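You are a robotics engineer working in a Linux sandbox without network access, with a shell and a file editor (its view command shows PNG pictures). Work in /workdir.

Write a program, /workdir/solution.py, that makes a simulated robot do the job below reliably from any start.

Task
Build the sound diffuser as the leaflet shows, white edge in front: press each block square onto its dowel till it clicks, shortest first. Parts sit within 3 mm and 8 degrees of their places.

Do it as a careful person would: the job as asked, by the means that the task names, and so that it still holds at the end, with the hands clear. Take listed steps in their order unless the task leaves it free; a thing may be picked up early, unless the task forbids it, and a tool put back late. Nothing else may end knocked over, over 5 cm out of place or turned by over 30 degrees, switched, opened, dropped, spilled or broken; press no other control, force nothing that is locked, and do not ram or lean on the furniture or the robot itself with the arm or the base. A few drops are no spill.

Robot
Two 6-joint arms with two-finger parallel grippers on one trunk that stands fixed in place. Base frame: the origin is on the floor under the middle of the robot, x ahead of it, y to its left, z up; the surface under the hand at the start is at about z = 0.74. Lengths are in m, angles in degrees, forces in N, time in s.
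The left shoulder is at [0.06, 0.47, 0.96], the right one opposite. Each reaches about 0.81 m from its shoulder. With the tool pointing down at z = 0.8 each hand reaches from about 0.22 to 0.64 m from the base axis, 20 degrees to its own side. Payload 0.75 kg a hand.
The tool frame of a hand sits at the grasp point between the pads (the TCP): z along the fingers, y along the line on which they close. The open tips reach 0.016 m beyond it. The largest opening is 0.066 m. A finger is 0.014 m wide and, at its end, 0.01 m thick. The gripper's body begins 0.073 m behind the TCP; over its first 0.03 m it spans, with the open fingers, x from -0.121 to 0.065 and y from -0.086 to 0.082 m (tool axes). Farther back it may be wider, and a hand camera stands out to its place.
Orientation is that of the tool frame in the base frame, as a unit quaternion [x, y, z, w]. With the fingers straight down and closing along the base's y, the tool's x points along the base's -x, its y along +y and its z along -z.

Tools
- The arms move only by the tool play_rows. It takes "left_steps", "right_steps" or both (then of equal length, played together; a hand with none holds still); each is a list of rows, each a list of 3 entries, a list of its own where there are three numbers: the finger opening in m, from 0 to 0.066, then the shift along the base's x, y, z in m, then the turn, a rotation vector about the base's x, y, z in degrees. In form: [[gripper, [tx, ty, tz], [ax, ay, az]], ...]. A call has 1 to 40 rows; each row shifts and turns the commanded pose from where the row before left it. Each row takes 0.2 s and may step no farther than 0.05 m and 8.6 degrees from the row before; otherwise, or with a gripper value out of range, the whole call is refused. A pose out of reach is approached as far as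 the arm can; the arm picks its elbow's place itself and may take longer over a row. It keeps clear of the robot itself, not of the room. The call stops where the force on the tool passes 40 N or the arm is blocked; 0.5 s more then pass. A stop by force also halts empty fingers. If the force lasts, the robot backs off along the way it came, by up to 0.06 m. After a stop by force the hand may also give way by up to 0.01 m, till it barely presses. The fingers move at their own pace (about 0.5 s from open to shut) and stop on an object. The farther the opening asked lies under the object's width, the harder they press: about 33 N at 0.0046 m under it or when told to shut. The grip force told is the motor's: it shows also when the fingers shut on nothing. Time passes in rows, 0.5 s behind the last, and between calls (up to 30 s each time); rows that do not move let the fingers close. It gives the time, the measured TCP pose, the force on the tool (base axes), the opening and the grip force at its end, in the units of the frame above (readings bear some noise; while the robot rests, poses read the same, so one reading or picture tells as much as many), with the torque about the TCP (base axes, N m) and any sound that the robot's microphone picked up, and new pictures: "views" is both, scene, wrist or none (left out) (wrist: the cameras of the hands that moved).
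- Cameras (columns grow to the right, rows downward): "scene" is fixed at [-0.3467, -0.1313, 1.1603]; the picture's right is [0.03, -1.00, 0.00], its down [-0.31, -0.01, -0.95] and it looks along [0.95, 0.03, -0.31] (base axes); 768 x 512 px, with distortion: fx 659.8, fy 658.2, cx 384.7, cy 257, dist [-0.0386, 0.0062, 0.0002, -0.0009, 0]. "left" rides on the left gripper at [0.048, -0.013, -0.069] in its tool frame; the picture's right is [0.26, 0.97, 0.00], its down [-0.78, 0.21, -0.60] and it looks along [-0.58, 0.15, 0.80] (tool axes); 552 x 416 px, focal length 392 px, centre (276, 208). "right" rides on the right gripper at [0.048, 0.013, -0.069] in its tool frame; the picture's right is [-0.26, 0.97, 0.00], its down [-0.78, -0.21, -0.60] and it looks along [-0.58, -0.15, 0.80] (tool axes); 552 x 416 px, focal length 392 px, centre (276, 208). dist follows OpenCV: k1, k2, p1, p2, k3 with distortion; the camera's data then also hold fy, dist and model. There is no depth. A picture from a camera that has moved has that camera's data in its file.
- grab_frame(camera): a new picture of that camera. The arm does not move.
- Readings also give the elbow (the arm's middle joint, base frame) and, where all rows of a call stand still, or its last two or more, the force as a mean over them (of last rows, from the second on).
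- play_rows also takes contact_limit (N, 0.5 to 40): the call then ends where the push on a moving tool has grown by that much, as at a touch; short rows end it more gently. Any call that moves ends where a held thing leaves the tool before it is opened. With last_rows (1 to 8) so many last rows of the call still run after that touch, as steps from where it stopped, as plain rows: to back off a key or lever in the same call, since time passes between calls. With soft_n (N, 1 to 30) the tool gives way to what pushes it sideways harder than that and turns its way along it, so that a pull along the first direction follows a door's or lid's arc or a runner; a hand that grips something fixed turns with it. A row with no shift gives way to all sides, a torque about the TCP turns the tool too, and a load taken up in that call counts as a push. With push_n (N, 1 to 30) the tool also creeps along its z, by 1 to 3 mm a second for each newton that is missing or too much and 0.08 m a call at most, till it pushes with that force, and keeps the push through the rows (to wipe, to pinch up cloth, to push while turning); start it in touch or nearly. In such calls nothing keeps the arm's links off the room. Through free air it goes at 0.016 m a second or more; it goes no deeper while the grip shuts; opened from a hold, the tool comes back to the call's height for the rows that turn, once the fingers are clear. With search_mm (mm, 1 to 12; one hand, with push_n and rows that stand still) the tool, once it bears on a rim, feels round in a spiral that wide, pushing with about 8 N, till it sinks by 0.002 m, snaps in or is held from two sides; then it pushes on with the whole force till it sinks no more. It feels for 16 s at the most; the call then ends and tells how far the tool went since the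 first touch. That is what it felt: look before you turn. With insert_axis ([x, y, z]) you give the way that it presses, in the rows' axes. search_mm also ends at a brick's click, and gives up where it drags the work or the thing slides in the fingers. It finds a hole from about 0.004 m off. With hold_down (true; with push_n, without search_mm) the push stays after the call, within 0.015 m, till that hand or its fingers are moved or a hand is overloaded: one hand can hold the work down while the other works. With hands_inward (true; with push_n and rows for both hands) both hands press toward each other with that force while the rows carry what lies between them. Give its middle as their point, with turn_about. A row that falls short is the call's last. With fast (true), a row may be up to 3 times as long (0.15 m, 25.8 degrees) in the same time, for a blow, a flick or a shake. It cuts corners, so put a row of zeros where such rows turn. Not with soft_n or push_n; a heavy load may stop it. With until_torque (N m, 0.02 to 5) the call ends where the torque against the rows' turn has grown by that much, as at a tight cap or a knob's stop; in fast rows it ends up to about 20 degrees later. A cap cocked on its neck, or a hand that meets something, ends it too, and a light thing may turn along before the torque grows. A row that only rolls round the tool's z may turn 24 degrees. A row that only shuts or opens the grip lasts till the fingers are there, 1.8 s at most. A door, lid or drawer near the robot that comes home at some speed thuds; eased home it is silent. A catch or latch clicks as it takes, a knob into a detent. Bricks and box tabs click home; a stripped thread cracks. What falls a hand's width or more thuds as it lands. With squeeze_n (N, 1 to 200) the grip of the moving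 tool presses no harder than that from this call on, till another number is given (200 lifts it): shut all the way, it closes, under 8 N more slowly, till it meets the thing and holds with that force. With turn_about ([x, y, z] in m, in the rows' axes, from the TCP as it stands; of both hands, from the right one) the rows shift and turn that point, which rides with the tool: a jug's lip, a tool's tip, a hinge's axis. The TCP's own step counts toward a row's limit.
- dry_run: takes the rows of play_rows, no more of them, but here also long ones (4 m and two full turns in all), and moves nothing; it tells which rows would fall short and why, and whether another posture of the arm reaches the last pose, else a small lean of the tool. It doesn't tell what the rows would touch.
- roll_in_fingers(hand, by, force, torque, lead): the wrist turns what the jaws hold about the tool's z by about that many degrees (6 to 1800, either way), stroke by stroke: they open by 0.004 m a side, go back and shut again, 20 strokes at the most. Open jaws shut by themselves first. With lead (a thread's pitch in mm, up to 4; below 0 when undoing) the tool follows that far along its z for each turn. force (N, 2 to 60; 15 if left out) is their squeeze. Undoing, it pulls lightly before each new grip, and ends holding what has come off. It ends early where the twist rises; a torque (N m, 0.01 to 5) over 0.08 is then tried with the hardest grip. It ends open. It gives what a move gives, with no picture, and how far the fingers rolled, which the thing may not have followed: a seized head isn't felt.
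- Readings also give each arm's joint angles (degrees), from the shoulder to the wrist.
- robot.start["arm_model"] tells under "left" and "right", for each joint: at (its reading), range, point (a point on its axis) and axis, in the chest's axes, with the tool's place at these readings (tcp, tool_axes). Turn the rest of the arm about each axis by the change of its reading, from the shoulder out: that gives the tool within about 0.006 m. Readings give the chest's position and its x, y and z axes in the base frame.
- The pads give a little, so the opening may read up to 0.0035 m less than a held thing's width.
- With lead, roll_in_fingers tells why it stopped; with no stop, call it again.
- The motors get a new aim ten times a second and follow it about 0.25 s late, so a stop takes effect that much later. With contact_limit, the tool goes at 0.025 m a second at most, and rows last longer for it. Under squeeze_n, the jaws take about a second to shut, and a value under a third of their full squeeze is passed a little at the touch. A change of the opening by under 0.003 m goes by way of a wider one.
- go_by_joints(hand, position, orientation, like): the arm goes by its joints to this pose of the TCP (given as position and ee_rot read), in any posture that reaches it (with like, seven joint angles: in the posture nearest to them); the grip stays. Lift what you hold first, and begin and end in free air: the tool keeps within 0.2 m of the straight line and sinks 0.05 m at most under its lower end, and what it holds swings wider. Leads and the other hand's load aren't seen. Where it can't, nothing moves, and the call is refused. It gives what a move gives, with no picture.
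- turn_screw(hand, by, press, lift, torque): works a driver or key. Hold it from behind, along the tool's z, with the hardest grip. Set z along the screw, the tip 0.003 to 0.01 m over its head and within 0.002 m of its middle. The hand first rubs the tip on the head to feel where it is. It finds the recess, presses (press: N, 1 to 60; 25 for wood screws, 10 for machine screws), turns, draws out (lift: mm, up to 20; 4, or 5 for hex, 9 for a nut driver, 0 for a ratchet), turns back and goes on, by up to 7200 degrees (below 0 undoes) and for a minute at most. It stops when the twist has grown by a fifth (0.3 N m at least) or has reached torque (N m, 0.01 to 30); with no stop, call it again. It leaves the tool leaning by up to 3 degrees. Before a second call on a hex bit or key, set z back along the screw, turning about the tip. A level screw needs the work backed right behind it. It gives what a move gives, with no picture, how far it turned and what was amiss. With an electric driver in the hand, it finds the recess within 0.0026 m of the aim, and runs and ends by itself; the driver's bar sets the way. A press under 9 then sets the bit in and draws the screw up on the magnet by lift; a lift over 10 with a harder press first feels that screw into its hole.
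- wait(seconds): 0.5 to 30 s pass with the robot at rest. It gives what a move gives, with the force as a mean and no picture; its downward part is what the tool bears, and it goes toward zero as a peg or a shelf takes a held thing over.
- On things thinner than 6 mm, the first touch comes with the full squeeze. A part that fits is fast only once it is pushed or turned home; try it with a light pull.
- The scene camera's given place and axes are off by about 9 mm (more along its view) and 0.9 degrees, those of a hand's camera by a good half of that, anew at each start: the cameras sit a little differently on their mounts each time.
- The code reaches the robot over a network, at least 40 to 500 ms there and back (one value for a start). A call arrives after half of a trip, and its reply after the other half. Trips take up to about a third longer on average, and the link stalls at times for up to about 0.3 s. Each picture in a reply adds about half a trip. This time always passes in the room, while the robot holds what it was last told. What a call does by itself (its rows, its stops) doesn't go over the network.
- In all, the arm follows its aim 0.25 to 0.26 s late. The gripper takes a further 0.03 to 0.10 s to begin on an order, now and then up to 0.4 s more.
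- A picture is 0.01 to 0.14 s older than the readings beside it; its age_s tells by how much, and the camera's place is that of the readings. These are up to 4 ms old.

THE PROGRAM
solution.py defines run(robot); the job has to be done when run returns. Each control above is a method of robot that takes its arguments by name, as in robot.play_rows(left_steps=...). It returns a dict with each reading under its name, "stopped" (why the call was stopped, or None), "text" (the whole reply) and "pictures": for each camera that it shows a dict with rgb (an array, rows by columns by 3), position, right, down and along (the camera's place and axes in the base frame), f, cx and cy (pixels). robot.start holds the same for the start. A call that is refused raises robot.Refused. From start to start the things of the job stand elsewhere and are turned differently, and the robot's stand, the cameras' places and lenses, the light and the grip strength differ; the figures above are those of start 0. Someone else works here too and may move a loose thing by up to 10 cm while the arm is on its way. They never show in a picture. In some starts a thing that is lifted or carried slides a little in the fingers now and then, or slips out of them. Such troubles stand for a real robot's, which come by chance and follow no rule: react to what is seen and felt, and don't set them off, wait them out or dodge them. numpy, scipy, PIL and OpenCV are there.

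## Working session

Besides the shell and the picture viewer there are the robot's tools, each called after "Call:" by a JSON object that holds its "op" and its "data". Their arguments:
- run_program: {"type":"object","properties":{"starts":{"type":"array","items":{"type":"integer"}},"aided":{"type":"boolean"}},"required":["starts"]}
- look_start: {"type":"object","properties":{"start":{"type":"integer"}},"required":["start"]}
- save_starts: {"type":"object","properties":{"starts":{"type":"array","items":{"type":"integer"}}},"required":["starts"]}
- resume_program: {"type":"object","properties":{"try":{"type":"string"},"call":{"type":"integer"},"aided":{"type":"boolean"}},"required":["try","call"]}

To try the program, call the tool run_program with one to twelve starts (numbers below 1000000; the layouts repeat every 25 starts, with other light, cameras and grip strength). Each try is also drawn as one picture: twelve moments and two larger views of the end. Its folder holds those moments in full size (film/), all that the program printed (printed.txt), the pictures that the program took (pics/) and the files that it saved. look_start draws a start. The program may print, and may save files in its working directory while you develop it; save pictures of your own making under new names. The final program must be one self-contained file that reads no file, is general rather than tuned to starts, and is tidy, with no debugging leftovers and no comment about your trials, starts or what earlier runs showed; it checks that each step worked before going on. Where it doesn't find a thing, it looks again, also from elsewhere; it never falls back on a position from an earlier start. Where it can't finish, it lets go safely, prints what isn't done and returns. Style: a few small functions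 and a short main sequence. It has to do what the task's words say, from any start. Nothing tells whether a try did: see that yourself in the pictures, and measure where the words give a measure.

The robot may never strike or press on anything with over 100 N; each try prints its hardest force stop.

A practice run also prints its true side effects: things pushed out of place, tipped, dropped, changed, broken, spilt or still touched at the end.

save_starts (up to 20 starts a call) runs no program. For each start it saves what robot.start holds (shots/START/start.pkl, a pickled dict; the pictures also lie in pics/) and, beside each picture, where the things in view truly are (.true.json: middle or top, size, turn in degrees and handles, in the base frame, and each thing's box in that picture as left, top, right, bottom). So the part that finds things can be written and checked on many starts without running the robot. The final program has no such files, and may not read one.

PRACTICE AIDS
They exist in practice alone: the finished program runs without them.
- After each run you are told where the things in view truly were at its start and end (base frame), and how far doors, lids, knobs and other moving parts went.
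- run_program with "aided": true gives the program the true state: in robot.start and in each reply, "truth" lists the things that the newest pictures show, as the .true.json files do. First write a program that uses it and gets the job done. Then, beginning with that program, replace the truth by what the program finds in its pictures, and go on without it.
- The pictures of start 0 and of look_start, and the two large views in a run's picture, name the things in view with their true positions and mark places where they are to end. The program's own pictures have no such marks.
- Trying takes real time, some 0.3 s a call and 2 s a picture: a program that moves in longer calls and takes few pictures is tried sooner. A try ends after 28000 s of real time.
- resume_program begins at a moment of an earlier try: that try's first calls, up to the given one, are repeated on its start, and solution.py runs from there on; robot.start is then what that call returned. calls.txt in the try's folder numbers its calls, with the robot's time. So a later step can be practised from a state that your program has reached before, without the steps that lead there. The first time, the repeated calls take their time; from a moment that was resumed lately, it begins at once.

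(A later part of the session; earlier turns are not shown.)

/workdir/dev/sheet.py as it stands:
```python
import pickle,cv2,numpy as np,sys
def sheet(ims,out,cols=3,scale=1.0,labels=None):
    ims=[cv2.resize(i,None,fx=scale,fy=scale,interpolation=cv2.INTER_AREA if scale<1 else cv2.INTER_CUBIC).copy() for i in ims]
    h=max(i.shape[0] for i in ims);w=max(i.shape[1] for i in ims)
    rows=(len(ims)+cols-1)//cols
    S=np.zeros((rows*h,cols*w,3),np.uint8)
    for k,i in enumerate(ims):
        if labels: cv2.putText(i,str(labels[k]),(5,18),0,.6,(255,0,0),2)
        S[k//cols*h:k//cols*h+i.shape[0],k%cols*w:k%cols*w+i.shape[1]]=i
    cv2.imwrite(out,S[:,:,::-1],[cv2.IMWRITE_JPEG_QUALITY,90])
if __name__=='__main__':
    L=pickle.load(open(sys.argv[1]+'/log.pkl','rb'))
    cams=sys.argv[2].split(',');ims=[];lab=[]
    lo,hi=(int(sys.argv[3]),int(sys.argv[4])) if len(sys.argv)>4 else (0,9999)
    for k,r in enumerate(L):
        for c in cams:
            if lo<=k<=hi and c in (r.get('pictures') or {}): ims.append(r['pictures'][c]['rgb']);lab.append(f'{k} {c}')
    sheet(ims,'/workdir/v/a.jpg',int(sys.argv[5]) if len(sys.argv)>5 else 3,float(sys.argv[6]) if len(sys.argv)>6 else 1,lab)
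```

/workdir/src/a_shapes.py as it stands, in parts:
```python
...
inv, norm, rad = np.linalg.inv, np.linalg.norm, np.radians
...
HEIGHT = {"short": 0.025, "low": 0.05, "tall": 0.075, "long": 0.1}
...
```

```bash
cd /workdir; python dev/presses.py 016 | cut -c1-200; for s in 14 17 24; do echo == $s; grep "MISHAP\|thud" runs/016_start$s/log.txt | cut -c1-150 | head -3; done; grep -h END runs/016*/log.txt
```

```text
runs/016_start1
runs/016_start10
runs/016_start14
  105 (0, 3) low lean 48 n 19 bias [ 0.4 -0.1] last [-1.6  0.9 18.2] end [ 0.6 -0.4 -0.4] stall [ 3.6 -0.6 12.4] S 1 L 1 ['snap']
  235 (0, 0) tall lean 40 n 17 bias [0.1 0.2] last [ 0.5 -0.9 17.8] end [-1.2  0.5 -0.4] stall [ 3.7 -1.3 12.1] S 1 L 1 ['snap']
runs/016_start17
  87 (0, 3) low lean 36 n 17 bias [0.4 0.9] last [ 1.8 -1.6 17.7] end [-0.3 -1.2 -0.1] stall [ 1.7 -1.5 12.2] S 1 L 1 ['snap']
  280 (1, 2) long lean 40 n 39 bias [-0.5  1.1] last [-1.7 -0.8 20.3] end [ 0.7 -0.4  0. ] stall [ 0.7  0.7 13.8] S 0 L 1 ['pop', 'snap']
  329 (2, 3) long lean 44 n 26 bias [-0.4  0.6] last [-0.2  0.4 17.5] end [-3.3  0.1 -0.2] stall [ 2.3 -0.6 12.3] S 1 L 1 ['snap']
runs/016_start2
  18 (0, 2) short lean 28 n 14 bias [-0.2 -0.6] last [-3.4  2.  14.5] end [-0.  -3.1 -8.6] stall  S 1 L 1 ['snap']
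  79 (3, 1) short lean 16 n 8 bias [0.6 0.1] last [ 1.  -2.5 17.7] end [-0.6 -0.6  0.3] stall [ 0.7  0.6 13.1] S 1 L 1 ['snap']
  363 (2, 3) long lean 16 n 46 bias [-0.1  0.4] last [ 0.5 -0.  15.3] end [ 0.4  6.8 -3.3] stall  S 2 L 1 ['snap', 'pop', 'snap']
runs/016_start24
runs/016_start4
  167 (0, 0) tall lean 36 n 27 bias [0.1 0.3] last [-1.5 -0.5 16.1] end [ 4.4 -1.1  0.2] stall [ 1.6 -0.5 13.5] S 1 L 1 ['snap']
runs/016_start7
111 mean [ 0.1  0.3 -0.6 -0.2] sd [0.5 0.5 0.9 0.9]
== 14
[187 t=407]        MISHAP the fingers missed a low block
== 17
[366 t=595]        MISHAP a long block is not where it was
[374 t=622]        MISHAP a long block is not where it was
[382 t=650]        MISHAP a long block is not where it was
== 24
[167 t=307]        MISHAP stopped in row 2 (left hand): the force on the tool passed its limit at 55 N (the readings are from after the stop); the com
[444 t=800]  END cpu 55
[384 t=641]  END cpu 42
[534 t=1053]  END cpu 78
[425 t=796]  END cpu 91
[458 t=845]  END cpu 58
[202 t=444]  END cpu 103
[449 t=858]  END cpu 48
[432 t=700]  END cpu 51
```

```bash
cd /workdir && cat > dev/moves.py <<'E'
from lib import *
# things that changed place between calls while not held
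for run in sorted(glob.glob(f'runs/{sys.argv[1]}*')):
    L=pickle.load(open(run+'/log.pkl','rb'));known=[];base=None
    for i,c in enumerate(L['calls'],1):
        T=c['truth'] or [];T=T['things'] if isinstance(T,dict) else T
        for t in T:
            p=np.array(t['centre'])
            if 'base' in t['name']:
                if base is not None and norm(p-base)>.0029: print(run,i,'base moved',(p-base)*1000,'/'.join(c['stack']))
                if base is None or norm(p-base)>.0029: base=p
            if t['name'].split()[0] not in HEIGHT: continue
            if norm(p-c['tool'][:3,3])<.06 and c['load']: continue
            if base is not None and norm(p[:2]-base[:2])<.1 and t['tilt']<3: continue
            if not any(k==t['name'] and norm(p-q)<.004 for k,q in known):
                known.append((t['name'],p))
                if i>12 and 'put_down' not in c['stack']: print(run,i,t['name'],p*1000,'yaw',t['yaw'],'tilt',t['tilt'],'/'.join(c['stack']),c['side'])
E
python dev/moves.py 016; python dev/moves.py 015_start13; grep -h -A1 "missing" runs/016_start{7,14,24}/log.txt | cut -c1-320 | head -12
```

```text
runs/016_start14 183 low block [277. 184. 774.] yaw -40.0 tilt 0 relay/pick left
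runs/016_start2 27 base moved [-3. -3.  0.] press_home
runs/016_start2 397 base moved [-3. -2.  0.] press_home
runs/016_start2 399 base moved [-7.  1.  0.] press_home
runs/016_start24 161 tall block [379. 159. 786.] yaw -46.0 tilt 0 relay/calibrate left
runs/016_start24 165 tall block [383. 168. 787.] yaw -54.0 tilt 1 relay/pick left
runs/016_start24 167 tall block [386. 164. 786.] yaw -55.0 tilt 0 relay/pick/close_on left
runs/015_start13 234 base moved [1. 2. 2.] press_home
[9 t=41]   -> missing {} tray (448.9 70.5 740.0 y-47.8 t0.0)
        long(469 187 749) tall(420 137 749) low(470 -9 749) short(373 -11 749) low(421 39 749) tall(519 41 749) tall(469 88 749) short(418 -51 749) low(372 87 749) long(419 235 749) long(519 139 749) short(324 38 749) short(274 85 749) low(322 135 749) tall(370 185 749)
--
[10 t=52]   -> missing {} tray (393.4 196.5 740.0 y-43.6 t0.0)
        short(407 48 749) tall(442 196 749) low(442 98 749) tall(392 243 749) long(440 293 749) short(345 96 749) long(490 246 749) low(393 146 749) tall(491 148 749) low(344 194 749) tall(343 293 749) short(246 193 749) low(294 243 749) short(295 145 749) long(390 342 749)
--
[193 t=432]   -> missing {} tray (393.4 196.5 740.0 y-43.6 t0.0)
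        tall(392 243 749) tall(442 195 749) tall(491 147 749) tall(342 292 749) low(270 190 749) long(491 246 749) long(391 342 749) long(441 294 749)
--
[9 t=41]   -> missing {} tray (422.9 166.3 740.0 y-45.8 t0.0)
        tall(446 189 749) short(395 43 749) long(496 238 749) low(444 91 749) tall(495 140 749) short(442 -6 749) tall(542 90 749) low(492 42 749) low(396 140 749) short(347 92 749) long(545 189 749) tall(399 239 749) short(299 142 749) low(349 191 749) long(448 288 749)
--
```

```bash
cd /workdir && cat > dev/lg.sh <<'E'
awk -F'[][ ]' -v a=$2 -v b=$3 '$2>=a && $2<=b' /workdir/runs/$1/log.txt | sed 's/true-est \[[^]]*\] //; s/  */ /g; s/ t=[0-9]*//; s/SEARCH.*first touch/SEARCH/' | grep -v "picture\|\] lower\|\] sight_\|\] close_on" | cut -c1-${4:-130}
E
sh dev/lg.sh 016_start2 13 34; echo; sh dev/lg.sh 016_start2 358 412
```

```text
[13] -> (374.2 -22.2 748.9 y44.4 t0.0) yaw 0.6 tilt 0
[18] press_home (0, 2) short
[19] est [-0.5 -0.6 26.7] [0.4 0.8 0. ] F [-9.3 0.7 1. ] tilt 4 TRUE mid [ 0.2 -1.5 22.5] yaw -1
[19] -> fit q 0.94 n 210 (631.1 -116.6 790.8 y37.0 t4.7)
[19] -> held changed [-0.9 0.2 -4.2] [0.2 3.8 0.3]
[20] est [-3.4 2. 14.5] [0.4 2.5 0.4] F [12.3 -1.9 -2.9] tilt 2 TRUE mid [-3. 0.9 14.5] yaw -1
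[21] est [-3.6 2.2 14.5] [0.5 2.5 0.4] F [11.8 -0.2 -1.9] tilt 2 TRUE mid [-3.8 1.5 14.5] yaw -0
[22] est [-3.8 1.9 14.6] [0.5 2.5 0.6] F [12.6 0.5 -3.1] tilt 2 TRUE mid [-3. 0.9 14.5] yaw -0
[23] est [-4.3 0.2 14.8] [0.5 2.6 0.6] F [ 4. -1. -3.1] tilt 2 TRUE mid [-3.6 0.1 14.5] yaw -0
[24] est [-1. -1.5 13.1] [0.3 0.9 0.3] F [11.3 -0.3 -2.6] tilt 1 TRUE mid [-1.2 -1.7 12.5] yaw -1
[25] est [-1.3 -0.8 13.3] [0.3 0.9 0.3] F [ 3.7 0.9 -2.9] tilt 1 TRUE mid [-1.2 -1.7 12.5] yaw -1
[26] SEARCH: [-0.0054, -0.0032, -0.0095]']
[26] est [ 0.2 -1.4 5. ] [ 0.1 -2.5 1.7] F [ 8.6 -0.2 3.1] tilt 7 TRUE mid [ 0.5 -0.5 5.5] yaw 2
[27] est [-1.3 -1.5 3. ] [ 0.2 -2.3 1.6] F [7. 1.5 2.9] tilt 8 TRUE mid [ 0.5 -0.5 3.5] yaw 2
[28] est [-4.6 -2.7 2.4] [ 0.3 -1.1 0.9] F [ 4.3 -0.4 -0.6] tilt 9 TRUE mid [1.7 0. 3.5] yaw 2
[29] est [-4.7 -3.1 1.2] [-0.2 -0.5 0.2] F [-14.6 1.2 12.7] tilt 9 TRUE mid [ 0.3 -0.2 2.5] yaw 1
[30] est [-2.2 -3.3 -2.8] [-0.1 -0.3 0.2] F [-18.7 0.9 16.9] tilt 7 TRUE mid [ 0.3 -0.2 2.5] yaw 1
[31] est [-0.3 -3.1 -6.6] [-0.1 -0.1 -0.2] F [-17.7 0.5 16.8] tilt 4 TRUE mid [ 0.3 -0.2 1.5] yaw 1
[32] HEARD snap STOPPED None
[32] est [-0. -3.1 -8.6] [-0.1 0. -0.4] F [-20.7 -0.1 20.1] tilt 1 TRUE mid [-0.5 0.3 0.5] yaw 1
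[32] leave_fast 
[32] release 

[358] -> (449.1 -3.6 748.8 y45.2 t0.0) yaw -0.2 tilt 0
[363] press_home (2, 3) long
[364] est [ 3.1 0.7 120. ] [ 0.3 0.3 -0.3] F [-11.3 1.9 -4.3] tilt 1 TRUE mid [ 3.1 1. 120. ] yaw -1
[364] -> fit q 0.94 n 192 (584.4 -197.3 889.1 y34.6 t1.4)
[364] -> held changed [-1.1 0.9 0.8] [ 0.4 0.8 -0.1]
[365] est [ -1.2 1.4 113.5] [ 0.5 0.9 -0.1] F [12.5 -1.3 1.2] tilt 1 TRUE mid [ -0.5 1.1 113. ] yaw 0
[366] est [ 0.1 0.8 108.3] [ 0.4 0.1 -0.2] F [12.4 -1.6 -0.1] tilt 1 TRUE mid [ 0.3 0.5 108. ] yaw 0
[367] est [ -0.1 0.5 102.4] [ 0.4 0.1 -0.2] F [10.9 -0.9 1. ] tilt 1 TRUE mid [ 0.3 0.5 102. ] yaw 0
[368] est [-0.7 0.4 95.7] [0.2 0.1 0.2] F [12.3 -1.5 0.4] tilt 1 TRUE mid [-0.5 1.1 95. ] yaw 0
[369] est [-0.3 -0.7 92.1] [-0. 0. 0.1] F [ 5.8 -1.3 -0.8] tilt 1 TRUE mid [-0.2 -0.3 92. ] yaw 0
[370] est [-0.5 -1.1 88.2] [-0.1 -0.1 0. ] F [ 9.1 -0.8 0. ] tilt 1 TRUE mid [-0.2 -0.3 88. ] yaw 0
[371] est [-4.7 -1.1 74.3] [-0. 0.6 0. ] F [ 3.6 -0.4 2.1] tilt 0 TRUE mid [-3.8 -0.2 74. ] yaw 0
[372] est [-5.2 1.8 73.1] [-0. 0.8 0.2] F [-4.6 0.2 -1.5] tilt 0 TRUE mid [-4.3 2.6 73. ] yaw 0
[373] est [-2.7 1.7 71.7] [0.1 0.3 0.1] F [-6.3 2.1 -0.7] tilt 0 TRUE mid [-2.1 2.2 71. ] yaw 0
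[374] est [-0.3 0.4 65.4] [0.1 0.2 0.1] F [-3.7 0.4 -0.3] tilt 0 TRUE mid [ 0.3 0.5 65. ] yaw 0
[375] est [ 1. -0.9 58.7] [ 0.1 -0.1 0.2] F [1.6 0.1 2.6] tilt 1 TRUE mid [ 1.1 -0. 59. ] yaw 0
[376] est [ 0.7 -3.1 52.6] [-0.3 -0.2 -0. ] F [ 1.8 -0.3 1. ] tilt 1 TRUE mid [ 0.8 -2.3 52. ] yaw 0
[377] est [ 1.2 -1.6 51.1] [-0.3 -0.4 -0.1] F [ 1.5 -0.9 1.1] tilt 1 TRUE mid [ 0.6 -0.9 51. ] yaw 0
[378] est [ 0.6 -0.8 48.3] [-0.3 -0.1 -0.1] F [-0.5 0.3 0.8] tilt 1 TRUE mid [ 1.1 -0. 48. ] yaw 0
[379] est [ 1.1 -0.8 44. ] [-0.2 -0. -0.1] F [-0.9 -2.2 2.2] tilt 1 TRUE mid [ 1.1 -0. 44. ] yaw 0
[380] est [ 1.3 1.3 37.7] [ 0.1 -0.2 0.1] F [-0. -1.1 1.7] tilt 1 TRUE mid [ 1.5 2.2 38. ] yaw 0
[381] est [ 1.2 1.3 31.3] [ 0.1 -0.1 0.1] F [0.8 0.5 1.4] tilt 0 TRUE mid [ 0.9 1.3 26. ] yaw 0
[382] est [ 0.6 0.5 24.9] [ 0.2 -0.2 0.2] F [1.2 0.3 2. ] tilt 0 TRUE mid [ 0.3 0.5 19. ] yaw 0
[383] est [-2.2 1.1 24.8] [0.3 0.4 0.1] F [-6.1 1.9 -2.2] tilt 0 TRUE mid [-1.9 0.9 19. ] yaw 0
[384] est [ 0.7 -0.7 41.2] [-0. -0.2 -0. ] F [ 2.4 -1.3 -3.6] tilt 0 TRUE mid [-0.2 -0.3 35. ] yaw 0
[385] est [-0.3 -0.5 38.3] [ 0. -0.1 -0.1] F [ 0.5 -0.7 1.8] tilt 0 TRUE mid [-0.2 -0.3 33. ] yaw 0
[386] est [-0.1 -0.8 32. ] [ 0.1 0. -0.1] F [0.8 0.4 1.5] tilt 0 TRUE mid [-0.2 -0.3 27. ] yaw 0
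[387] est [-0. 1.4 24.4] [0.1 0.5 0.1] F [-1.8 0.7 0.9] tilt 1 TRUE mid [ 0.1 1.9 19. ] yaw 0
[388] est [ 1.9 1. 20.4] [ 0.1 -0. 0.1] F [0.4 0.4 1.3] tilt 0 TRUE mid [ 1.7 0.8 15. ] yaw 0
[389] est [ 1.5 -0.1 19.8] [ 0.1 -0. 0.1] F [-0.2 0.4 1. ] tilt 0 TRUE mid [ 1.1 -0. 14. ] yaw 0
[390] est [ 0.5 -0. 15.3] [ 0.3 -0.1 0.2] F [0.6 0. 1.9] tilt 0 TRUE mid [ 0.3 0.5 10. ] yaw 0
[391] est [ 0.3 -0.5 8.9] [ 0.1 -0. 0.1] F [-0.3 0.7 3.5] tilt 0 TRUE mid [0.3 0.5 3. ] yaw 0
[392] HEARD snap STOPPED None
[392] est [ 0.9 -0.3 5.6] [-0. -0.3 0.1] F [ 2.1 -0.1 7.5] tilt 0 TRUE mid [-0.5 1.1 -0. ] yaw 0
[393] est [ 1.8 -0.7 5.4] [-0.2 -0.9 -0. ] F [ 1.3 0.5 11.9] tilt 0 TRUE mid [ 0.3 0.5 -0. ] yaw 0
[394] est [ 1.8 -0.7 5.2] [-0.2 -0.8 -0.2] F [-14.4 1.8 14.4] tilt 0 TRUE mid [ 0.3 0.5 -0. ] yaw 0
[395] est [ 1.9 -0.7 5.1] [-0.2 -0.8 -0.2] F [-11.7 1.7 17.4] tilt 0 TRUE mid [ 0.3 0.5 -0. ] yaw 0
[396] est [-0.9 -0.4 5.6] [ 0.1 0.4 -0.1] F [-3.4 1.1 -2.1] tilt 0 TRUE mid [-1.1 0.3 -0. ] yaw 0
[397] SEARCH: [-0.0007, 0.0005, -0.0021]']
[397] est [ 1.8 -2.2 3.5] [-1.4 -1.2 -0.3] F [ 9.9 -9.2 7.5] tilt 0 TRUE mid [-0. -0.1 -0. ] yaw 0
[398] est [ 1.8 -2.2 3.5] [-1.4 -1.2 -0.3] F [ 9.7 -8.3 7. ] tilt 0 TRUE mid [-0. -0.1 -0. ] yaw 0
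[399] est [-7.7 4.8 3.9] [-0.8 0.7 -0.7] F [ 4.2 -6.2 -6.4] tilt 0 TRUE mid [ 0.2 0.1 -0. ] yaw 0
[400] est [-5. 5.7 3.6] [-0.6 0.2 -0.1] F [-10.9 -4.6 2.9] tilt 0 TRUE mid [-0. -0.1 -0. ] yaw 0
[401] est [-3. 5.7 3.1] [-0.4 -0. 0.5] F [-17.9 -2.6 8.5] tilt 0 TRUE mid [-0. -0.1 -0. ] yaw 0
[402] est [-1.6 5.8 2.7] [ 0.1 -0. 0.7] F [-18.1 -2.1 14.4] tilt 0 TRUE mid [ 1.4 0.2 -0. ] yaw 0
[403] est [ 2.5 6.3 -0.7] [ 0.4 -0.6 0.9] F [-17.6 -2.1 15.6] tilt 0 TRUE mid [ 0.5 0.8 -0. ] yaw 0
[404] est [ 4.3 6. -2.3] [ 0.3 -0.8 0.9] F [-9.8 0. 17.2] tilt 0 TRUE mid [-0.5 1.1 -0. ] yaw -1
[405] est [ 1. 6.3 -2. ] [0.3 0.1 1. ] F [-1.8 -0.1 -2.1] tilt 0 TRUE mid [-1.1 0.3 -0. ] yaw -1
[406] SEARCH: [-0.0001, -0.0001, -0.0012]']
[406] est [ 3.5 6.5 -3.2] [ 0.3 -1. -0.4] F [-5.9 -2.8 12.1] tilt 0 TRUE mid [-0. -0.1 -0. ] yaw 0
[407] est [ 3.5 6.5 -3.2] [ 0.3 -1. -0.4] F [-6.1 -3.1 11.1] tilt 0 TRUE mid [-0. -0.1 -0. ] yaw 0
[408] HEARD pop STOPPED None
[408] est [-0.1 7.2 -1. ] [ 0.1 -0.1 0.6] F [ 0.9 -2.1 -5.4] tilt 0 TRUE mid [-0.3 1.3 2. ] yaw 1
[409] HEARD snap STOPPED None
[409] est [ 0.4 6.8 -3.3] [ 0.2 -0.1 1.3] F [-3.6 -2.3 5.8] tilt 0 TRUE mid [ 0.5 0.8 -0. ] yaw 2
[409] leave_fast 
[409] release 
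[411] relay 
[411] pick left long (423.6 222.4 749.0 y-45.0 t0.0) lean 16
```

```bash
cd /workdir && sh dev/lg.sh 016_start17 286 320; sh dev/lg.sh 016_start17 356 368 200;  grep "picture" runs/016_start17/log.txt | awk -F'[][ ]' '$2>=356 && $2<=368'
```

```text
[286] est [ 0.1 1.7 75.2] [0.1 0.1 0. ] F [0.5 0.3 3.1] tilt 0 TRUE mid [ 1.3 3.2 75. ] yaw 0
[287] est [ 0.2 1.6 75.1] [0.2 0. 0.1] F [ 0.6 -0. 3.7] tilt 0 TRUE mid [ 1.3 3.2 75. ] yaw 0
[288] est [ 0.3 1.5 75.1] [0.3 0. 0.1] F [0.3 0.9 3.4] tilt 1 TRUE mid [ 0.7 2.4 75. ] yaw 0
[289] est [ 2.6 0.4 74.7] [ 0.3 -0.7 -0. ] F [2.2 0.6 9.2] tilt 1 TRUE mid [ 1.5 1.9 75. ] yaw 0
[290] est [-0.4 -0.5 74. ] [ 0.1 -0. -0.1] F [-2. 0.6 -0.6] tilt 1 TRUE mid [-1.2 1.3 74. ] yaw 0
[291] est [-0.7 -3.9 85.9] [-0. 0. -0.2] F [-0.1 0.9 -4.5] tilt 1 TRUE mid [-0.7 -1.5 86. ] yaw -1
[292] est [-0.8 -1.1 82. ] [-0.2 0. -0. ] F [ 1.4 -1.4 0.7] tilt 1 TRUE mid [-1.2 1.3 82. ] yaw 0
[293] est [-0.3 -1.3 76.6] [-0.1 0. -0.1] F [ 0.9 -0.1 1.7] tilt 1 TRUE mid [-0.4 0.8 77. ] yaw -1
[294] est [-0. 1. 75.6] [-0.2 0. 0.1] F [ 1.8 -1.2 1.4] tilt 1 TRUE mid [-0.1 3. 76. ] yaw 0
[295] est [ 2.1 1.4 75. ] [ 0.1 -0.6 0.2] F [1.3 0.3 5.2] tilt 1 TRUE mid [ 1.3 3.2 75. ] yaw 0
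[296] est [ 1.2 1.3 75.1] [ 0.3 -0.3 -0.2] F [-2. 1.3 1.2] tilt 1 TRUE mid [-0.1 3. 75. ] yaw -1
[297] est [ 0.3 1.2 87. ] [0.3 0.2 0.2] F [ 1.4 -0.3 -4.9] tilt 1 TRUE mid [-0.1 3. 87. ] yaw 0
[298] est [-2.5 1.6 78.5] [ 0.4 0.5 -0.1] F [3.9 0.8 1.8] tilt 2 TRUE mid [-2.3 3.3 78. ] yaw -1
[299] est [-1.2 -0.5 76.5] [-0.1 0. -0.1] F [ 2.5 -0.1 1.8] tilt 1 TRUE mid [-1.2 1.3 76. ] yaw -1
[300] est [-0.3 0.1 72.5] [-0.1 -0.4 0. ] F [2.1 0.9 0.9] tilt 1 TRUE mid [-0.7 2.1 72. ] yaw 0
[301] est [ 0.3 -0. 67.1] [-0.1 -0.4 0.1] F [1.1 0. 1.9] tilt 1 TRUE mid [-0.7 2.1 67. ] yaw 0
[302] est [-0.6 -0.5 60.5] [-0.1 0. -0. ] F [-0.6 0.4 2.1] tilt 1 TRUE mid [-1.2 1.3 60. ] yaw -1
[303] est [ 0. -0.4 54.7] [ 0.2 -0. -0.3] F [1.3 0.3 1.3] tilt 1 TRUE mid [-0.4 0.8 55. ] yaw -1
[304] est [ 0.3 -0.6 49. ] [ 0.2 -0. -0.2] F [1.4 0.7 1.8] tilt 1 TRUE mid [-0.4 0.8 49. ] yaw -1
[305] est [ 0.2 -0.6 42.9] [ 0.1 -0.1 -0.3] F [ 1.1 -0.3 1.6] tilt 1 TRUE mid [-0.4 0.8 43. ] yaw -1
[306] est [-0.2 -0.4 36.9] [-0.1 -0.1 0. ] F [0.1 1.6 1.3] tilt 1 TRUE mid [-1.2 1.3 37. ] yaw -1
[307] est [ 0.2 -1. 31.8] [-0.4 -0.2 -0.1] F [ 2. -0.4 2.1] tilt 1 TRUE mid [-1.2 1.3 32. ] yaw -1
[308] est [ 0.2 -0.3 27.8] [-0.4 -0.5 -0.1] F [1.9 0.1 2.3] tilt 1 TRUE mid [-1.2 1.3 28. ] yaw -1
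[309] est [ 0.1 0.5 22.7] [ 0.1 -0.4 0.1] F [ 2.4 -0.9 2.4] tilt 1 TRUE mid [-1.2 1.3 23. ] yaw 0
[310] est [-0. 0.6 16.8] [ 0. -0.2 0.2] F [2.9 0.5 2.5] tilt 1 TRUE mid [-1.2 1.3 17. ] yaw 0
[311] est [ 0.7 0.7 13.8] [ 0.2 -0.5 0.2] F [ 1.6 -0.5 8.5] tilt 1 TRUE mid [-1.2 1.3 14. ] yaw 0
[312] est [-1.6 1.1 13.9] [0.3 0.1 0.2] F [2.8 0.4 1. ] tilt 0 TRUE mid [-2.1 1.9 14. ] yaw 0
[313] HEARD pop STOPPED None
[313] est [-3.4 -0. 28.8] [ 0.2 0.7 -0.1] F [ 0.6 0.5 -4.5] tilt 0 TRUE mid [-2.6 1. 29. ] yaw -1
[314] est [-1.7 0.7 24.7] [0.3 0.4 0.1] F [ 2.4 -1. 2. ] tilt 0 TRUE mid [-1.2 1.3 25. ] yaw -1
[315] est [-1.7 -0.8 20.3] [-0. 0.2 -0. ] F [ 1.1 -0.1 2.1] tilt 0 TRUE mid [-1. -0.1 20. ] yaw -1
[316] est [-1.2 -0. 13.3] [ 0. -0.1 -0. ] F [1.8 0.2 1.5] tilt 1 TRUE mid [-0.4 0.8 13. ] yaw -1
[317] est [-1.3 -0.4 7.3] [0.1 0. 0.1] F [-0.3 -0.8 1.6] tilt 1 TRUE mid [-0.4 0.8 7. ] yaw 0
[318] est [-0.7 -0.2 1.9] [-0.2 -0.1 -0. ] F [ 0.7 -0.4 1.8] tilt 1 TRUE mid [-0.4 0.8 2. ] yaw -1
[319] HEARD snap STOPPED None
[319] est [ 0.7 -0.4 0. ] [-0.1 -0.5 0.1] F [-0.6 0.2 6.5] tilt 0 TRUE mid [-0.4 0.8 -0. ] yaw -1
[319] leave_fast 
[319] release 
[357] relay 
[357] calibrate left
[359] -> fit q 0.71 n 206 (468.8 -36.2 737.3 y-45.4 t10.7)
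[360] -> fit q 0.62 n 253 (431.0 -33.8 738.2 y-46.5 t0.8)
[361] -> fit q 0.69 n 290 (447.1 -25.7 740.1 y-44.1 t3.3)
[362] -> fit q 0.36 n 565 (455.0 -19.0 742.0 y-52.0 t6.6)
[363] -> fit q 1.00 n 277 (458.1 4.5 739.7 y-40.3 t5.8)
[364] -> fit q 0.79 n 180 (468.8 -48.1 743.4 y-44.6 t0.9)
[364] -> (452.4 -31.9 740.4 y-44.6 t0.0) errors [ -5. 3.9 -11.7 10.1 10.3 -4.5]
[364] pick left long (445.8 148.5 749.0 y-45.5 t0.0) lean 16
[366] MISHAP a long block is not where it was
[366] recover 
[368] survey 
[359 t=572]      picture 54 left
[360 t=576]      picture 55 left
[361 t=580]      picture 56 left
[362 t=583]      picture 57 left
[363 t=586]      picture 58 left
[364 t=590]      picture 59 left
[365 t=593]        picture 60 left
[366 t=595]        picture 61 left
```

```bash
cd /workdir && ls && wc -l src/* && cat src/a_shapes.py src/b_vision.py
```

```text
dev
pics
runs
shots
solution.py
src
start0
v
  207 src/a_shapes.py
  225 src/b_vision.py
  173 src/c_arm.py
  163 src/d_bench.py
   88 src/e_plan.py
  171 src/f_work.py
   90 src/z_debug.py
 1117 total
"""Builds the sound diffuser: each block is pressed onto its dowel as the leaflet shows, shortest first.

Things are found by fitting their edges to the hand cameras' pictures, and the same fits measure each arm's
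errors. The arm nearer to the base builds; the other one passes it the blocks that it can't reach.
"""
import re
from collections import Counter, namedtuple
from functools import lru_cache
from itertools import product

import cv2
import numpy as np
from scipy.optimize import least_squares
from scipy.spatial.transform import Rotation

inv, norm, rad = np.linalg.inv, np.linalg.norm, np.radians

# The leaflet's view from above, with the white edge at the bottom.
LEAFLET = """tall  low   short low
             short tall  long  tall
             long  -     low   long
             low   short tall  short"""
PLAN = {(row, column): kind for row, line in enumerate(LEAFLET.splitlines())
        for column, kind in enumerate(line.split()) if kind != "-"}
HEIGHT = {"short": 0.025, "low": 0.05, "tall": 0.075, "long": 0.1}
REDNESS = {"short": (-0.15, 0.43), "low": (0.3, 3), "tall": (-3, -0.12), "long": (-0.15, 0.46)}  # log(red / green)
SIDE, PITCH, PLATE, DOWEL = 0.038, 0.04, 0.028, 0.014
TABLE, TRAY_TOP, TRAY_HALF = 0.74, 0.749, 0.129
OPEN, GAPE, AJAR = 0.066, 0.056, 0.044
HERE, DOWN = np.eye(4), np.array([0, 0, -1, 0, 0, 0.0])


class Mishap(Exception):
    """A step didn't work."""


# Poses

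def frame(place=(0, 0, 0), turn=np.eye(3)):
    pose = np.eye(4)
    pose[:3, :3], pose[:3, 3] = turn, place
    return pose


def twist(x):
    return frame(x[:3], cv2.Rodrigues(np.array(x[3:], float))[0])


def untwist(pose):
    return np.r_[pose[:3, 3], Rotation.from_matrix(pose[:3, :3]).as_rotvec()]


def level(x, y, z, yaw=0.0):
    return twist([x, y, z, 0, 0, yaw])


def raised(pose, by):
    return level(0, 0, by) @ pose


def heading(pose):
    return np.arctan2(pose[1, 0], pose[0, 0])


def wrapped(angle, period=2 * np.pi):
    return (angle + period / 2) % period - period / 2


def apply(pose, points):
    return np.asarray(points) @ pose[:3, :3].T + pose[:3, 3]


def gap(goal, pose):
    """The shift and the turn, in the robot's axes, that lead from a pose to a goal."""
    return np.r_[goal[:3, 3] - pose[:3, 3], untwist(goal @ inv(pose))[3:]]


def moved(pose, way):
    return frame(pose[:3, 3] + way[:3], twist(way)[:3, :3] @ pose[:3, :3])


def upright(pose):
    return level(*pose[:3, 3], heading(pose))


def quarters(pose):
    return [pose @ level(0, 0, 0, k * np.pi / 2) for k in range(4)]


def turned_like(pose, other):
    """Of a block's four like poses, the one nearest to another."""
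    return min(quarters(pose), key=lambda turned: norm(gap(turned, other)[3:]))


def hand_pose(place, bearing, lean=0.0):
    """Fingers down, the camera looking along the bearing, the tips leant that way too."""
    return level(*place, bearing) @ twist([0, 0, 0, 0, np.pi - lean, 0])


def seat(cell):
    return level((cell[1] - 1.5) * PITCH, (1.5 - cell[0]) * PITCH, PLATE)


# Shapes. A thing is a list of parts, each a shape with its pose.

class Solid:
    """A convex stack of rings. One with a tint shows only its silhouette, and has more of it than its background."""

    def __init__(self, rings, tint=(0, 0, 0)):
        n = len(rings[0])
        self.corners, self.tint = np.vstack(rings), tint
        faces = [list(range(n))[::-1], [len(self.corners) - n + i for i in range(n)]]
        faces += [[k + i, k + (i + 1) % n, k + n + (i + 1) % n, k + n + i]
                  for k in range(0, len(self.corners) - n, n) for i in range(n)]
        a, b, c = (self.corners[[face[i] for face in faces]] for i in range(3))
        self.normals = np.cross(b - a, c - b)
        self.normals /= norm(self.normals, axis=1)[:, None]
        self.offsets = (self.normals * a).sum(1)
        owner = {(face[i - 1], face[i]): k for k, face in enumerate(faces) for i in range(len(face))}
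        self.edges = np.array([(i, j, k, owner[j, i]) for (i, j), k in owner.items() if i < j])

    def outline(self, eye):
        """The ends of the edges that show from the eye."""
        left, right = (self.normals @ eye > self.offsets)[self.edges[:, 2:]].T
        creases = left & right & (not any(self.tint))
        return self.corners[np.vstack([self.edges[left & ~right | creases, :2], self.edges[right & ~left, 1::-1]])]

    def hides(self, eye, points):
        rate = (points - eye) @ self.normals.T
        reach = (self.offsets - 2e-4 - self.normals @ eye) / np.where(rate == 0, 1e-12, rate)
        return np.where(rate < 0, reach, 0).max(1) < np.where(rate >= 0, reach, 1).min(1).clip(max=1)


class Wires:
    """Bare edges, for a thing that is always seen from the same side."""
    tint = (0, 0, 0)

    def __init__(self, ends):
        self.ends = np.array(ends)

    def outline(self, eye):
        return self.ends

    def hides(self, eye, points):
        return np.zeros(len(points), bool)


def box(x, y, z, tint=(0, 0, 0)):
    return Solid([[(x[0], y[0], h), (x[1], y[0], h), (x[1], y[1], h), (x[0], y[1], h)] for h in z], tint)


def ring(radius, z):
    around = np.linspace(0, 2 * np.pi, 16, endpoint=False)
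    return np.c_[radius * np.cos(around), radius * np.sin(around), np.full(16, z)]


BEVEL = 0.0003  # by this much a block's rounded edges shrink its outline
BLOCK = {kind: box(*[(BEVEL - SIDE / 2, SIDE / 2 - BEVEL)] * 2, (BEVEL, top - BEVEL)) for kind, top in HEIGHT.items()}
PEG = Solid([ring(0.004, 0), ring(0.004, DOWEL - 0.002), ring(0.0026, DOWEL)], (1, 0, -1))
BOARD = box((-0.089, 0.089), (-0.089, 0.089), (0, PLATE))
WHITE_EDGE = box((-0.09, 0.09), (-0.091, -0.0838), (0.0265, 0.0283), (1, 1, 1))
TRAY = box((-TRAY_HALF, TRAY_HALF), (-TRAY_HALF, TRAY_HALF), (0, TRAY_TOP - TABLE))
LEAFLET_SLOPE = [(box((-0.11, 0.36), (0.115 + 0.02 * k, 0.4), (0, 0.0346 * k + 0.02)), HERE) for k in range(8)]
FINGER = np.array([(8.8, 0, 17.5), (-1.6, 0, 17.5), (19.8, 5.8, -40), (-21.7, 5.8, -40), (20, 27.7, -40),
                   (2.2, 1.8, -0.3), (10.1, 5.8, -40), (-12.1, 5.8, -40)]) / 1000
FINGER_EDGES = [[0, 1], [0, 2], [1, 3], [0, 4], [5, 6], [5, 7]]


def base_parts(built):
    return [(BOARD, HERE), (WHITE_EDGE, HERE)] + [(BLOCK[kind] if cell in built else PEG, seat(cell))
                                                  for cell, kind in PLAN.items()]


def placed(parts, pose):
    return [(shape, pose @ at) for shape, at in parts]


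def fingers(opening):
    return [(FINGER + (0, opening / 2, 0)) * (1, side, 1) for side in (-1, 1)]


@lru_cache
def hand_points(opening):
    """Points on the fingers and the gripper's body, in the tool frame."""
    points = list(product(np.linspace(-0.121, 0.065, 8), np.linspace(-0.086, 0.086, 8), (-0.073, -0.11)))
    for back, across, out, side in product(np.linspace(0, 0.09, 13), (-1, 0, 1), (0, 0.5, 1), (-1, 1)):
        width, thickness = 0.007 + 0.25 * back, max(0.01, 0.004 + 0.42 * back)
        points.append((0.002 + across * width, side * (opening / 2 + out * thickness), 0.0175 - back))
    return np.array(points)


class Ground:
    """The height of what stands on the bench."""

    def __init__(self, parts, floor):
        rows = []
        for shape, pose in parts:
            corners = apply(pose, shape.corners)
            (x, y), (length, width), angle = cv2.minAreaRect(np.float32(corners[:, :2]))
            rows.append((x, y, np.cos(rad(angle)), np.sin(rad(angle)), length / 2, width / 2, corners[:, 2].max()))
        self.columns, self.floor = np.reshape(rows, (-1, 7)).T, floor

    def headroom(self, points, margin):
        x, y, cos, sin, length, width, top = self.columns
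        dx, dy = points[:, :1] - x, points[:, 1:2] - y
        over = (abs(dx * cos + dy * sin) < length + margin) & (abs(dy * cos - dx * sin) < width + margin)
        return (points[:, 2] - (over * top).max(1, initial=self.floor)).min()
# Seeing

Fit = namedtuple("Fit", "pose quality count information")


class Block:
    def __init__(self, kind, pose):
        self.kind, self.pose = kind, pose


class View:
    """A picture with its camera's pose, and a mask of where the fingers don't cover it."""

    def __init__(self, picture, pose):
        self.f, self.centre = picture["f"], np.array([picture["cx"], picture["cy"]]) - 0.5
        self.rgb, self.pose = np.ascontiguousarray(picture["rgb"]), pose
        self.image = cv2.GaussianBlur(np.float32(self.rgb), (0, 0), 0.7)
        self.clear = np.zeros(self.rgb.shape[:2], np.uint8)
        self.clear[3:-3, 3:-3] = 1

    def mask_fingers(self, tool, opening):
        for finger in fingers(opening):
            tip, back = finger[[0, 1, 0]], finger[[2, 3, 4]]
            corners = self.pixels(apply(tool, np.vstack([tip, tip + 1.3 * (back - tip)])))
            hull = cv2.convexHull(np.int32(np.clip(corners, -5000, 5000)))
            cv2.fillConvexPoly(self.clear, hull, 0)
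            cv2.polylines(self.clear, [hull], True, 0, 7)

    def pixels(self, points):
        seen = (points - self.pose[:3, 3]) @ self.pose[:3, :3]
        return seen[..., :2] / np.maximum(seen[..., 2:], 1e-3) * self.f + self.centre

    def indices(self, pixels):
        return tuple(np.clip(pixels[..., 1 - i] + 0.5, 0, self.clear.shape[i] - 1).astype(int) for i in (0, 1))

    def shows(self, points, others=()):
        seen = self.clear[self.indices(self.pixels(points))] > 0
        for shape, pose in others:
            seen[seen] = ~shape.hides(apply(inv(pose), self.pose[:3, 3]), apply(inv(pose), points[seen]))
        return seen

    def colours(self, points):
        return self.image[self.indices(self.pixels(points))] + 5

    def across(self, points, directions):
        """The pixels of points on edges, and the edges' unit normals in the picture."""
        at = self.pixels(points)
        along = self.pixels(points + 1e-4 * directions) - at
        return at, along[..., ::-1] * (-1, 1) / (norm(along, axis=-1, keepdims=True) + 1e-12)

    def edge_points(self, parts, pose, spacing):
        """Points on the edges that a thing turns to the camera, with their directions and tints, in its own frame."""
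        eye = apply(inv(pose), self.pose[:3, 3])
        ends = [apply(at, shape.outline(apply(inv(at), eye))) for shape, at in parts]
        owner = np.repeat(np.arange(len(parts)), [len(e) for e in ends])
        ends = np.vstack(ends)
        span = norm(np.diff(self.pixels(apply(pose, ends)), axis=1)[:, 0], axis=1)
        marks = np.r_[0, np.cumsum(np.minimum(span, 1000))]
        share = np.interp(np.arange(spacing / 2, marks[-1], spacing), marks, np.arange(len(marks)))
        index = np.minimum(share.astype(int), len(ends) - 1)
        directions = (ends[:, 1] - ends[:, 0])[index]
        points = ends[index, 0] + directions * (share - index)[:, None]
        keep = np.ones(len(points), bool)
        for k, (shape, at) in enumerate(parts):
            test = keep & (owner[index] != k)
            keep[test] = ~shape.hides(apply(inv(at), eye), apply(inv(at), points[test]))
        tints = np.array([shape.tint for shape, _ in parts])[owner[index]]
        return points[keep], (directions / norm(directions, axis=1)[:, None])[keep], tints[keep]

    def edge_offsets(self, at, normals, tints, radius):
        """For each pixel: how far along its normal the colour edges lie, and how distinct they are."""
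        steps = np.arange(-radius - 1.5, radius + 1.6, 0.5)
        profile = []
        for side in (-1.2, 0, 1.2):
            grid = np.float32((at + side * normals[:, ::-1] * (1, -1))[:, None] + steps[:, None] * normals[:, None])
            profile.append(cv2.remap(self.image, grid, None, cv2.INTER_LINEAR, borderMode=cv2.BORDER_REPLICATE))
        mean = np.mean(profile, 0)
        change = mean[:, 2:] - mean[:, :-2]
        slope = norm(change, axis=2)
        expected = (change[:, 1:-1] * tints[:, None]).sum(2) <= 0
        sideways = norm((profile[2] - profile[0])[:, 2:-2], axis=2) / 2.4
        a, b, c = slope[:, :-2], slope[:, 1:-1], slope[:, 2:]
        offsets = steps[2:-2] + 0.25 * np.clip((a - c) / np.minimum(a - 2 * b + c, -1e-6), -1, 1)
        contrast = b / (2.0 + 0.02 * mean[:, 2:-2].mean(2))
        return offsets, ((b > a) & (b >= c) & (sideways < 0.6 * b) & expected) * contrast ** 2 / (4 + contrast ** 2)

    def edge_maps(self, blur):
        """For each of eight edge directions, how near a pixel is to such an edge."""
        xx = yy = xy = 0
        for channel in cv2.split(self.image):
            gx, gy = (cv2.Sobel(np.sqrt(channel + 8), cv2.CV_32F, 1 - i, i, scale=2) for i in (0, 1))
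            xx, yy, xy = xx + gx * gx, yy + gy * gy, xy + gx * gy
        angle, strength = 0.5 * np.arctan2(2 * xy, xx - yy), (xx + yy) / (xx + yy + 25)
        disc = cv2.getStructuringElement(cv2.MORPH_ELLIPSE, (2 * blur + 1,) * 2)
        maps = [cv2.blur(cv2.dilate(strength * abs(np.cos(angle - k * np.pi / 8)) ** 16, disc), (blur | 1,) * 2)
                for k in range(8)]
        clutter = sum(maps) / 16
        return np.array([np.where(self.clear > 0, 100 * (m - clutter), 8).astype(np.int8) for m in maps])


def fit(view, parts, guess, spread, others=(), radii=(10, 6, 4, 2, 2)):
    """Fits a thing's edges to the picture, about a guess of that spread. The quality is the share of edges found."""
    pose, prior = guess, np.diag(1 / np.square(spread))
    for radius in radii:
        edges = view.edge_points(parts, pose, 3 if radius < 4 else 5)
        seen = view.shows(apply(pose, edges[0]), others)
        if seen.sum() < 12:
            return Fit(guess, 0.0, 0, np.zeros((6, 6)))
        points, directions, tints = (part[seen] for part in edges)
        start, normals = view.across(apply(pose, points), directions @ pose[:3, :3].T)
        offsets, strength = view.edge_offsets(start, normals, tints, radius)

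        def shift(trial):
            return ((view.pixels(apply(trial, points)) - start) * normals).sum(1)

        slopes = np.array([shift(pose @ twist(1e-5 * axis)) for axis in np.eye(6)]).T / 1e-5
        for width in radius * np.array([0.6, 0.5, 0.4, 0.3, 0.25]):
            gaps = offsets - shift(pose)[:, None]
            belief = strength * np.exp(-0.5 * np.minimum((gaps / width) ** 2, 50))
            belief /= belief.sum(1, keepdims=True) + 0.15
            scale = 1 / (6 * max(width, 0.5) ** 2)
            information = scale * (slopes.T * belief.sum(1)) @ slopes
            pull = scale * slopes.T @ (belief * gaps).sum(1) - prior @ untwist(inv(guess) @ pose)
            pose = pose @ twist(np.linalg.solve(information + prior, pull))
    found = np.minimum(1, 2 * strength * (abs(offsets - shift(pose)[:, None]) < 1)).max(1)
    return Fit(pose, found.mean(), len(points), information)


def sweep(view, maps, points, directions, places, yaws, count):
    """The level poses, over a grid of places and turns, at which these edges best match the picture."""
    def score(part, turn):
        at, normals = view.across(part[:, None] + apply(turn, points), apply(turn, directions))
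        bins = np.rint(np.arctan2(normals[..., 1], normals[..., 0]) * 8 / np.pi).astype(int) % 8
        return maps[(bins, *view.indices(at))].mean(1)

    chunks = np.array_split(places, len(places) * len(points) // 4000 + 1)
    scores = [np.concatenate([score(part, level(0, 0, 0, yaw)) for part in chunks]) for yaw in yaws]
    best, turns = np.max(scores, 0), np.argmax(scores, 0)
    found = []
    while len(found) < count and best.max(initial=0) > 0:
        k = best.argmax()
        found.append((best[k], level(*places[k], yaws[turns[k]])))
        best[norm(places - places[k], axis=1) < 0.013] = 0
    return found


def grid_around(centre, reach, step):
    marks = np.arange(-reach, reach + 1e-6, step)
    return np.array([(x, y, 0) for x in marks for y in marks if np.hypot(x, y) <= reach]) + centre


def locate(view, parts, near, reach, swing, others=()):
    """Searches for a large thing within a reach and a swing (in degrees) of a pose."""
    points, directions, _ = view.edge_points(parts, near, 5)
    some = np.linspace(0, len(points) - 1, 120).astype(int)
    step, blur = (0.005, 4) if reach < 0.08 else (0.008, 6)
    places, yaws = grid_around(near[:3, 3], reach, step), heading(near) + rad(np.arange(-swing, swing + 1, blur - 1))
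    guesses = sweep(view, view.edge_maps(blur), points[some], directions[some], places, yaws, blur)
    fits = [fit(view, parts, guess, [0.01] * 3 + [0.05] * 3, others, (14, 10, 6, 4, 2, 2)) for _, guess in guesses]
    return max(fits + [Fit(near, 0.0, 0, None)], key=lambda found: found.quality * min(found.count, 200))


def find_mount(picture, nominal, opening):
    """The hand camera's pose in the tool frame, from where the fingers show in its picture."""
    view = View(picture, nominal)
    parts = [(Wires([finger[edge] for finger in fingers(opening) for edge in FINGER_EDGES]), HERE)]
    points, directions, _ = view.edge_points(parts, HERE, 10)
    seen, marks = view.shows(points), np.arange(-0.009, 0.0091, 0.001)
    shifts = np.array(list(product(marks, marks, 2 * marks))) @ nominal[:3, :3].T
    _, guess = sweep(view, view.edge_maps(3), points[seen], directions[seen], shifts, [0.0], 1)[0]
    return inv(fit(view, parts, guess, [0.003] * 3 + [0.005] * 3, radii=(6, 4, 2, 2)).pose) @ nominal


def has_colour(view, kind, pose, others=()):
    """Whether the most strongly coloured of the faces in view has the colour of this kind of block."""
    shape, half = BLOCK[kind], np.array([SIDE, SIDE, HEIGHT[kind]]) / 2
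    sight, redness = apply(inv(pose), view.pose[:3, 3]) - half * (0, 0, 1), []
    for normal in shape.normals[shape.normals @ sight > 0.25 * norm(sight)]:
        patch = np.array(list(product((-0.6, 0, 0.6), repeat=3))) * (1 - abs(normal)) + normal
        points = apply(pose, half * (patch + (0, 0, 1)))
        colours = view.colours(points[view.shows(points, others)])
        if len(colours) > 8:
            redness.append(np.log(np.median(colours[:, 0] / colours[:, 1])))
    return bool(redness) and REDNESS[kind][0] < max(redness, key=lambda r: abs(r - 0.1)) < REDNESS[kind][1]


def top_edges(kind, posture):
    """Points on the edges of a block's upper face and their directions, the block's footprint being at the origin."""
    corners = apply(posture, BLOCK[kind].corners)
    x, y, z = corners.max(0)
    starts = np.array([(-x, -y, z), (x, -y, z), (x, y, z), (-x, y, z)])
    sides = np.roll(starts, -1, 0) - starts
    points = np.vstack([starts + share * sides for share in (0.12, 0.37, 0.63, 0.88)])
    return points, np.tile(sides / norm(sides, axis=1)[:, None], (4, 1))


def fit_block(view, block, others):
    return fit(view, [(BLOCK[block.kind], HERE)], block.pose, [0.005] * 3 + [0.01, 0.01, 0.1], others, (8, 5, 3, 2, 2))


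def refutes(view, block, others):
    """Whether the picture should show this block, and doesn't."""
    top = apply(block.pose, top_edges(block.kind, HERE)[0])
    return view.shows(top, others).mean() > 0.7 and fit_block(view, block, others).quality < 0.55


def spot_blocks(view, kinds, near, reach, others):
    """The blocks of these kinds that the picture shows within reach of a place, among other things."""
    maps, guesses, found = view.edge_maps(3), [], []
    step = np.clip(norm(near - view.pose[:3, 3]) / 90, 0.002, 0.004)
    for kind in kinds:
        points, directions = top_edges(kind, HERE)
        places = grid_around(np.r_[near[:2], TRAY_TOP - 0.002], reach, step)
        places = places[view.shows(places + points.mean(0), others)]
        guesses += [(score, kind, pose) for score, pose
                    in sweep(view, maps, points, directions, places, rad(np.arange(0, 90, 6)), 12) if score > 30]
    for _, kind, guess in sorted(guesses, key=lambda guess: -guess[0]):
        known = others + [(BLOCK[block.kind], block.pose) for block in found]
        top = apply(guess, top_edges(kind, HERE)[0])
        if view.shows(top, known).mean() > 0.8 and has_colour(view, kind, guess, known):
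            seen = fit_block(view, Block(kind, guess), known)
            crowded = any(norm(seen.pose[:2, 3] - pose[:2, 3]) < 0.9 * SIDE for _, pose in known)
            if seen.quality > 0.72 and abs(seen.pose[2, 3] - TRAY_TOP + 0.004) < 0.014 and not crowded:
                found.append(Block(kind, upright(seen.pose)))
    return found
```

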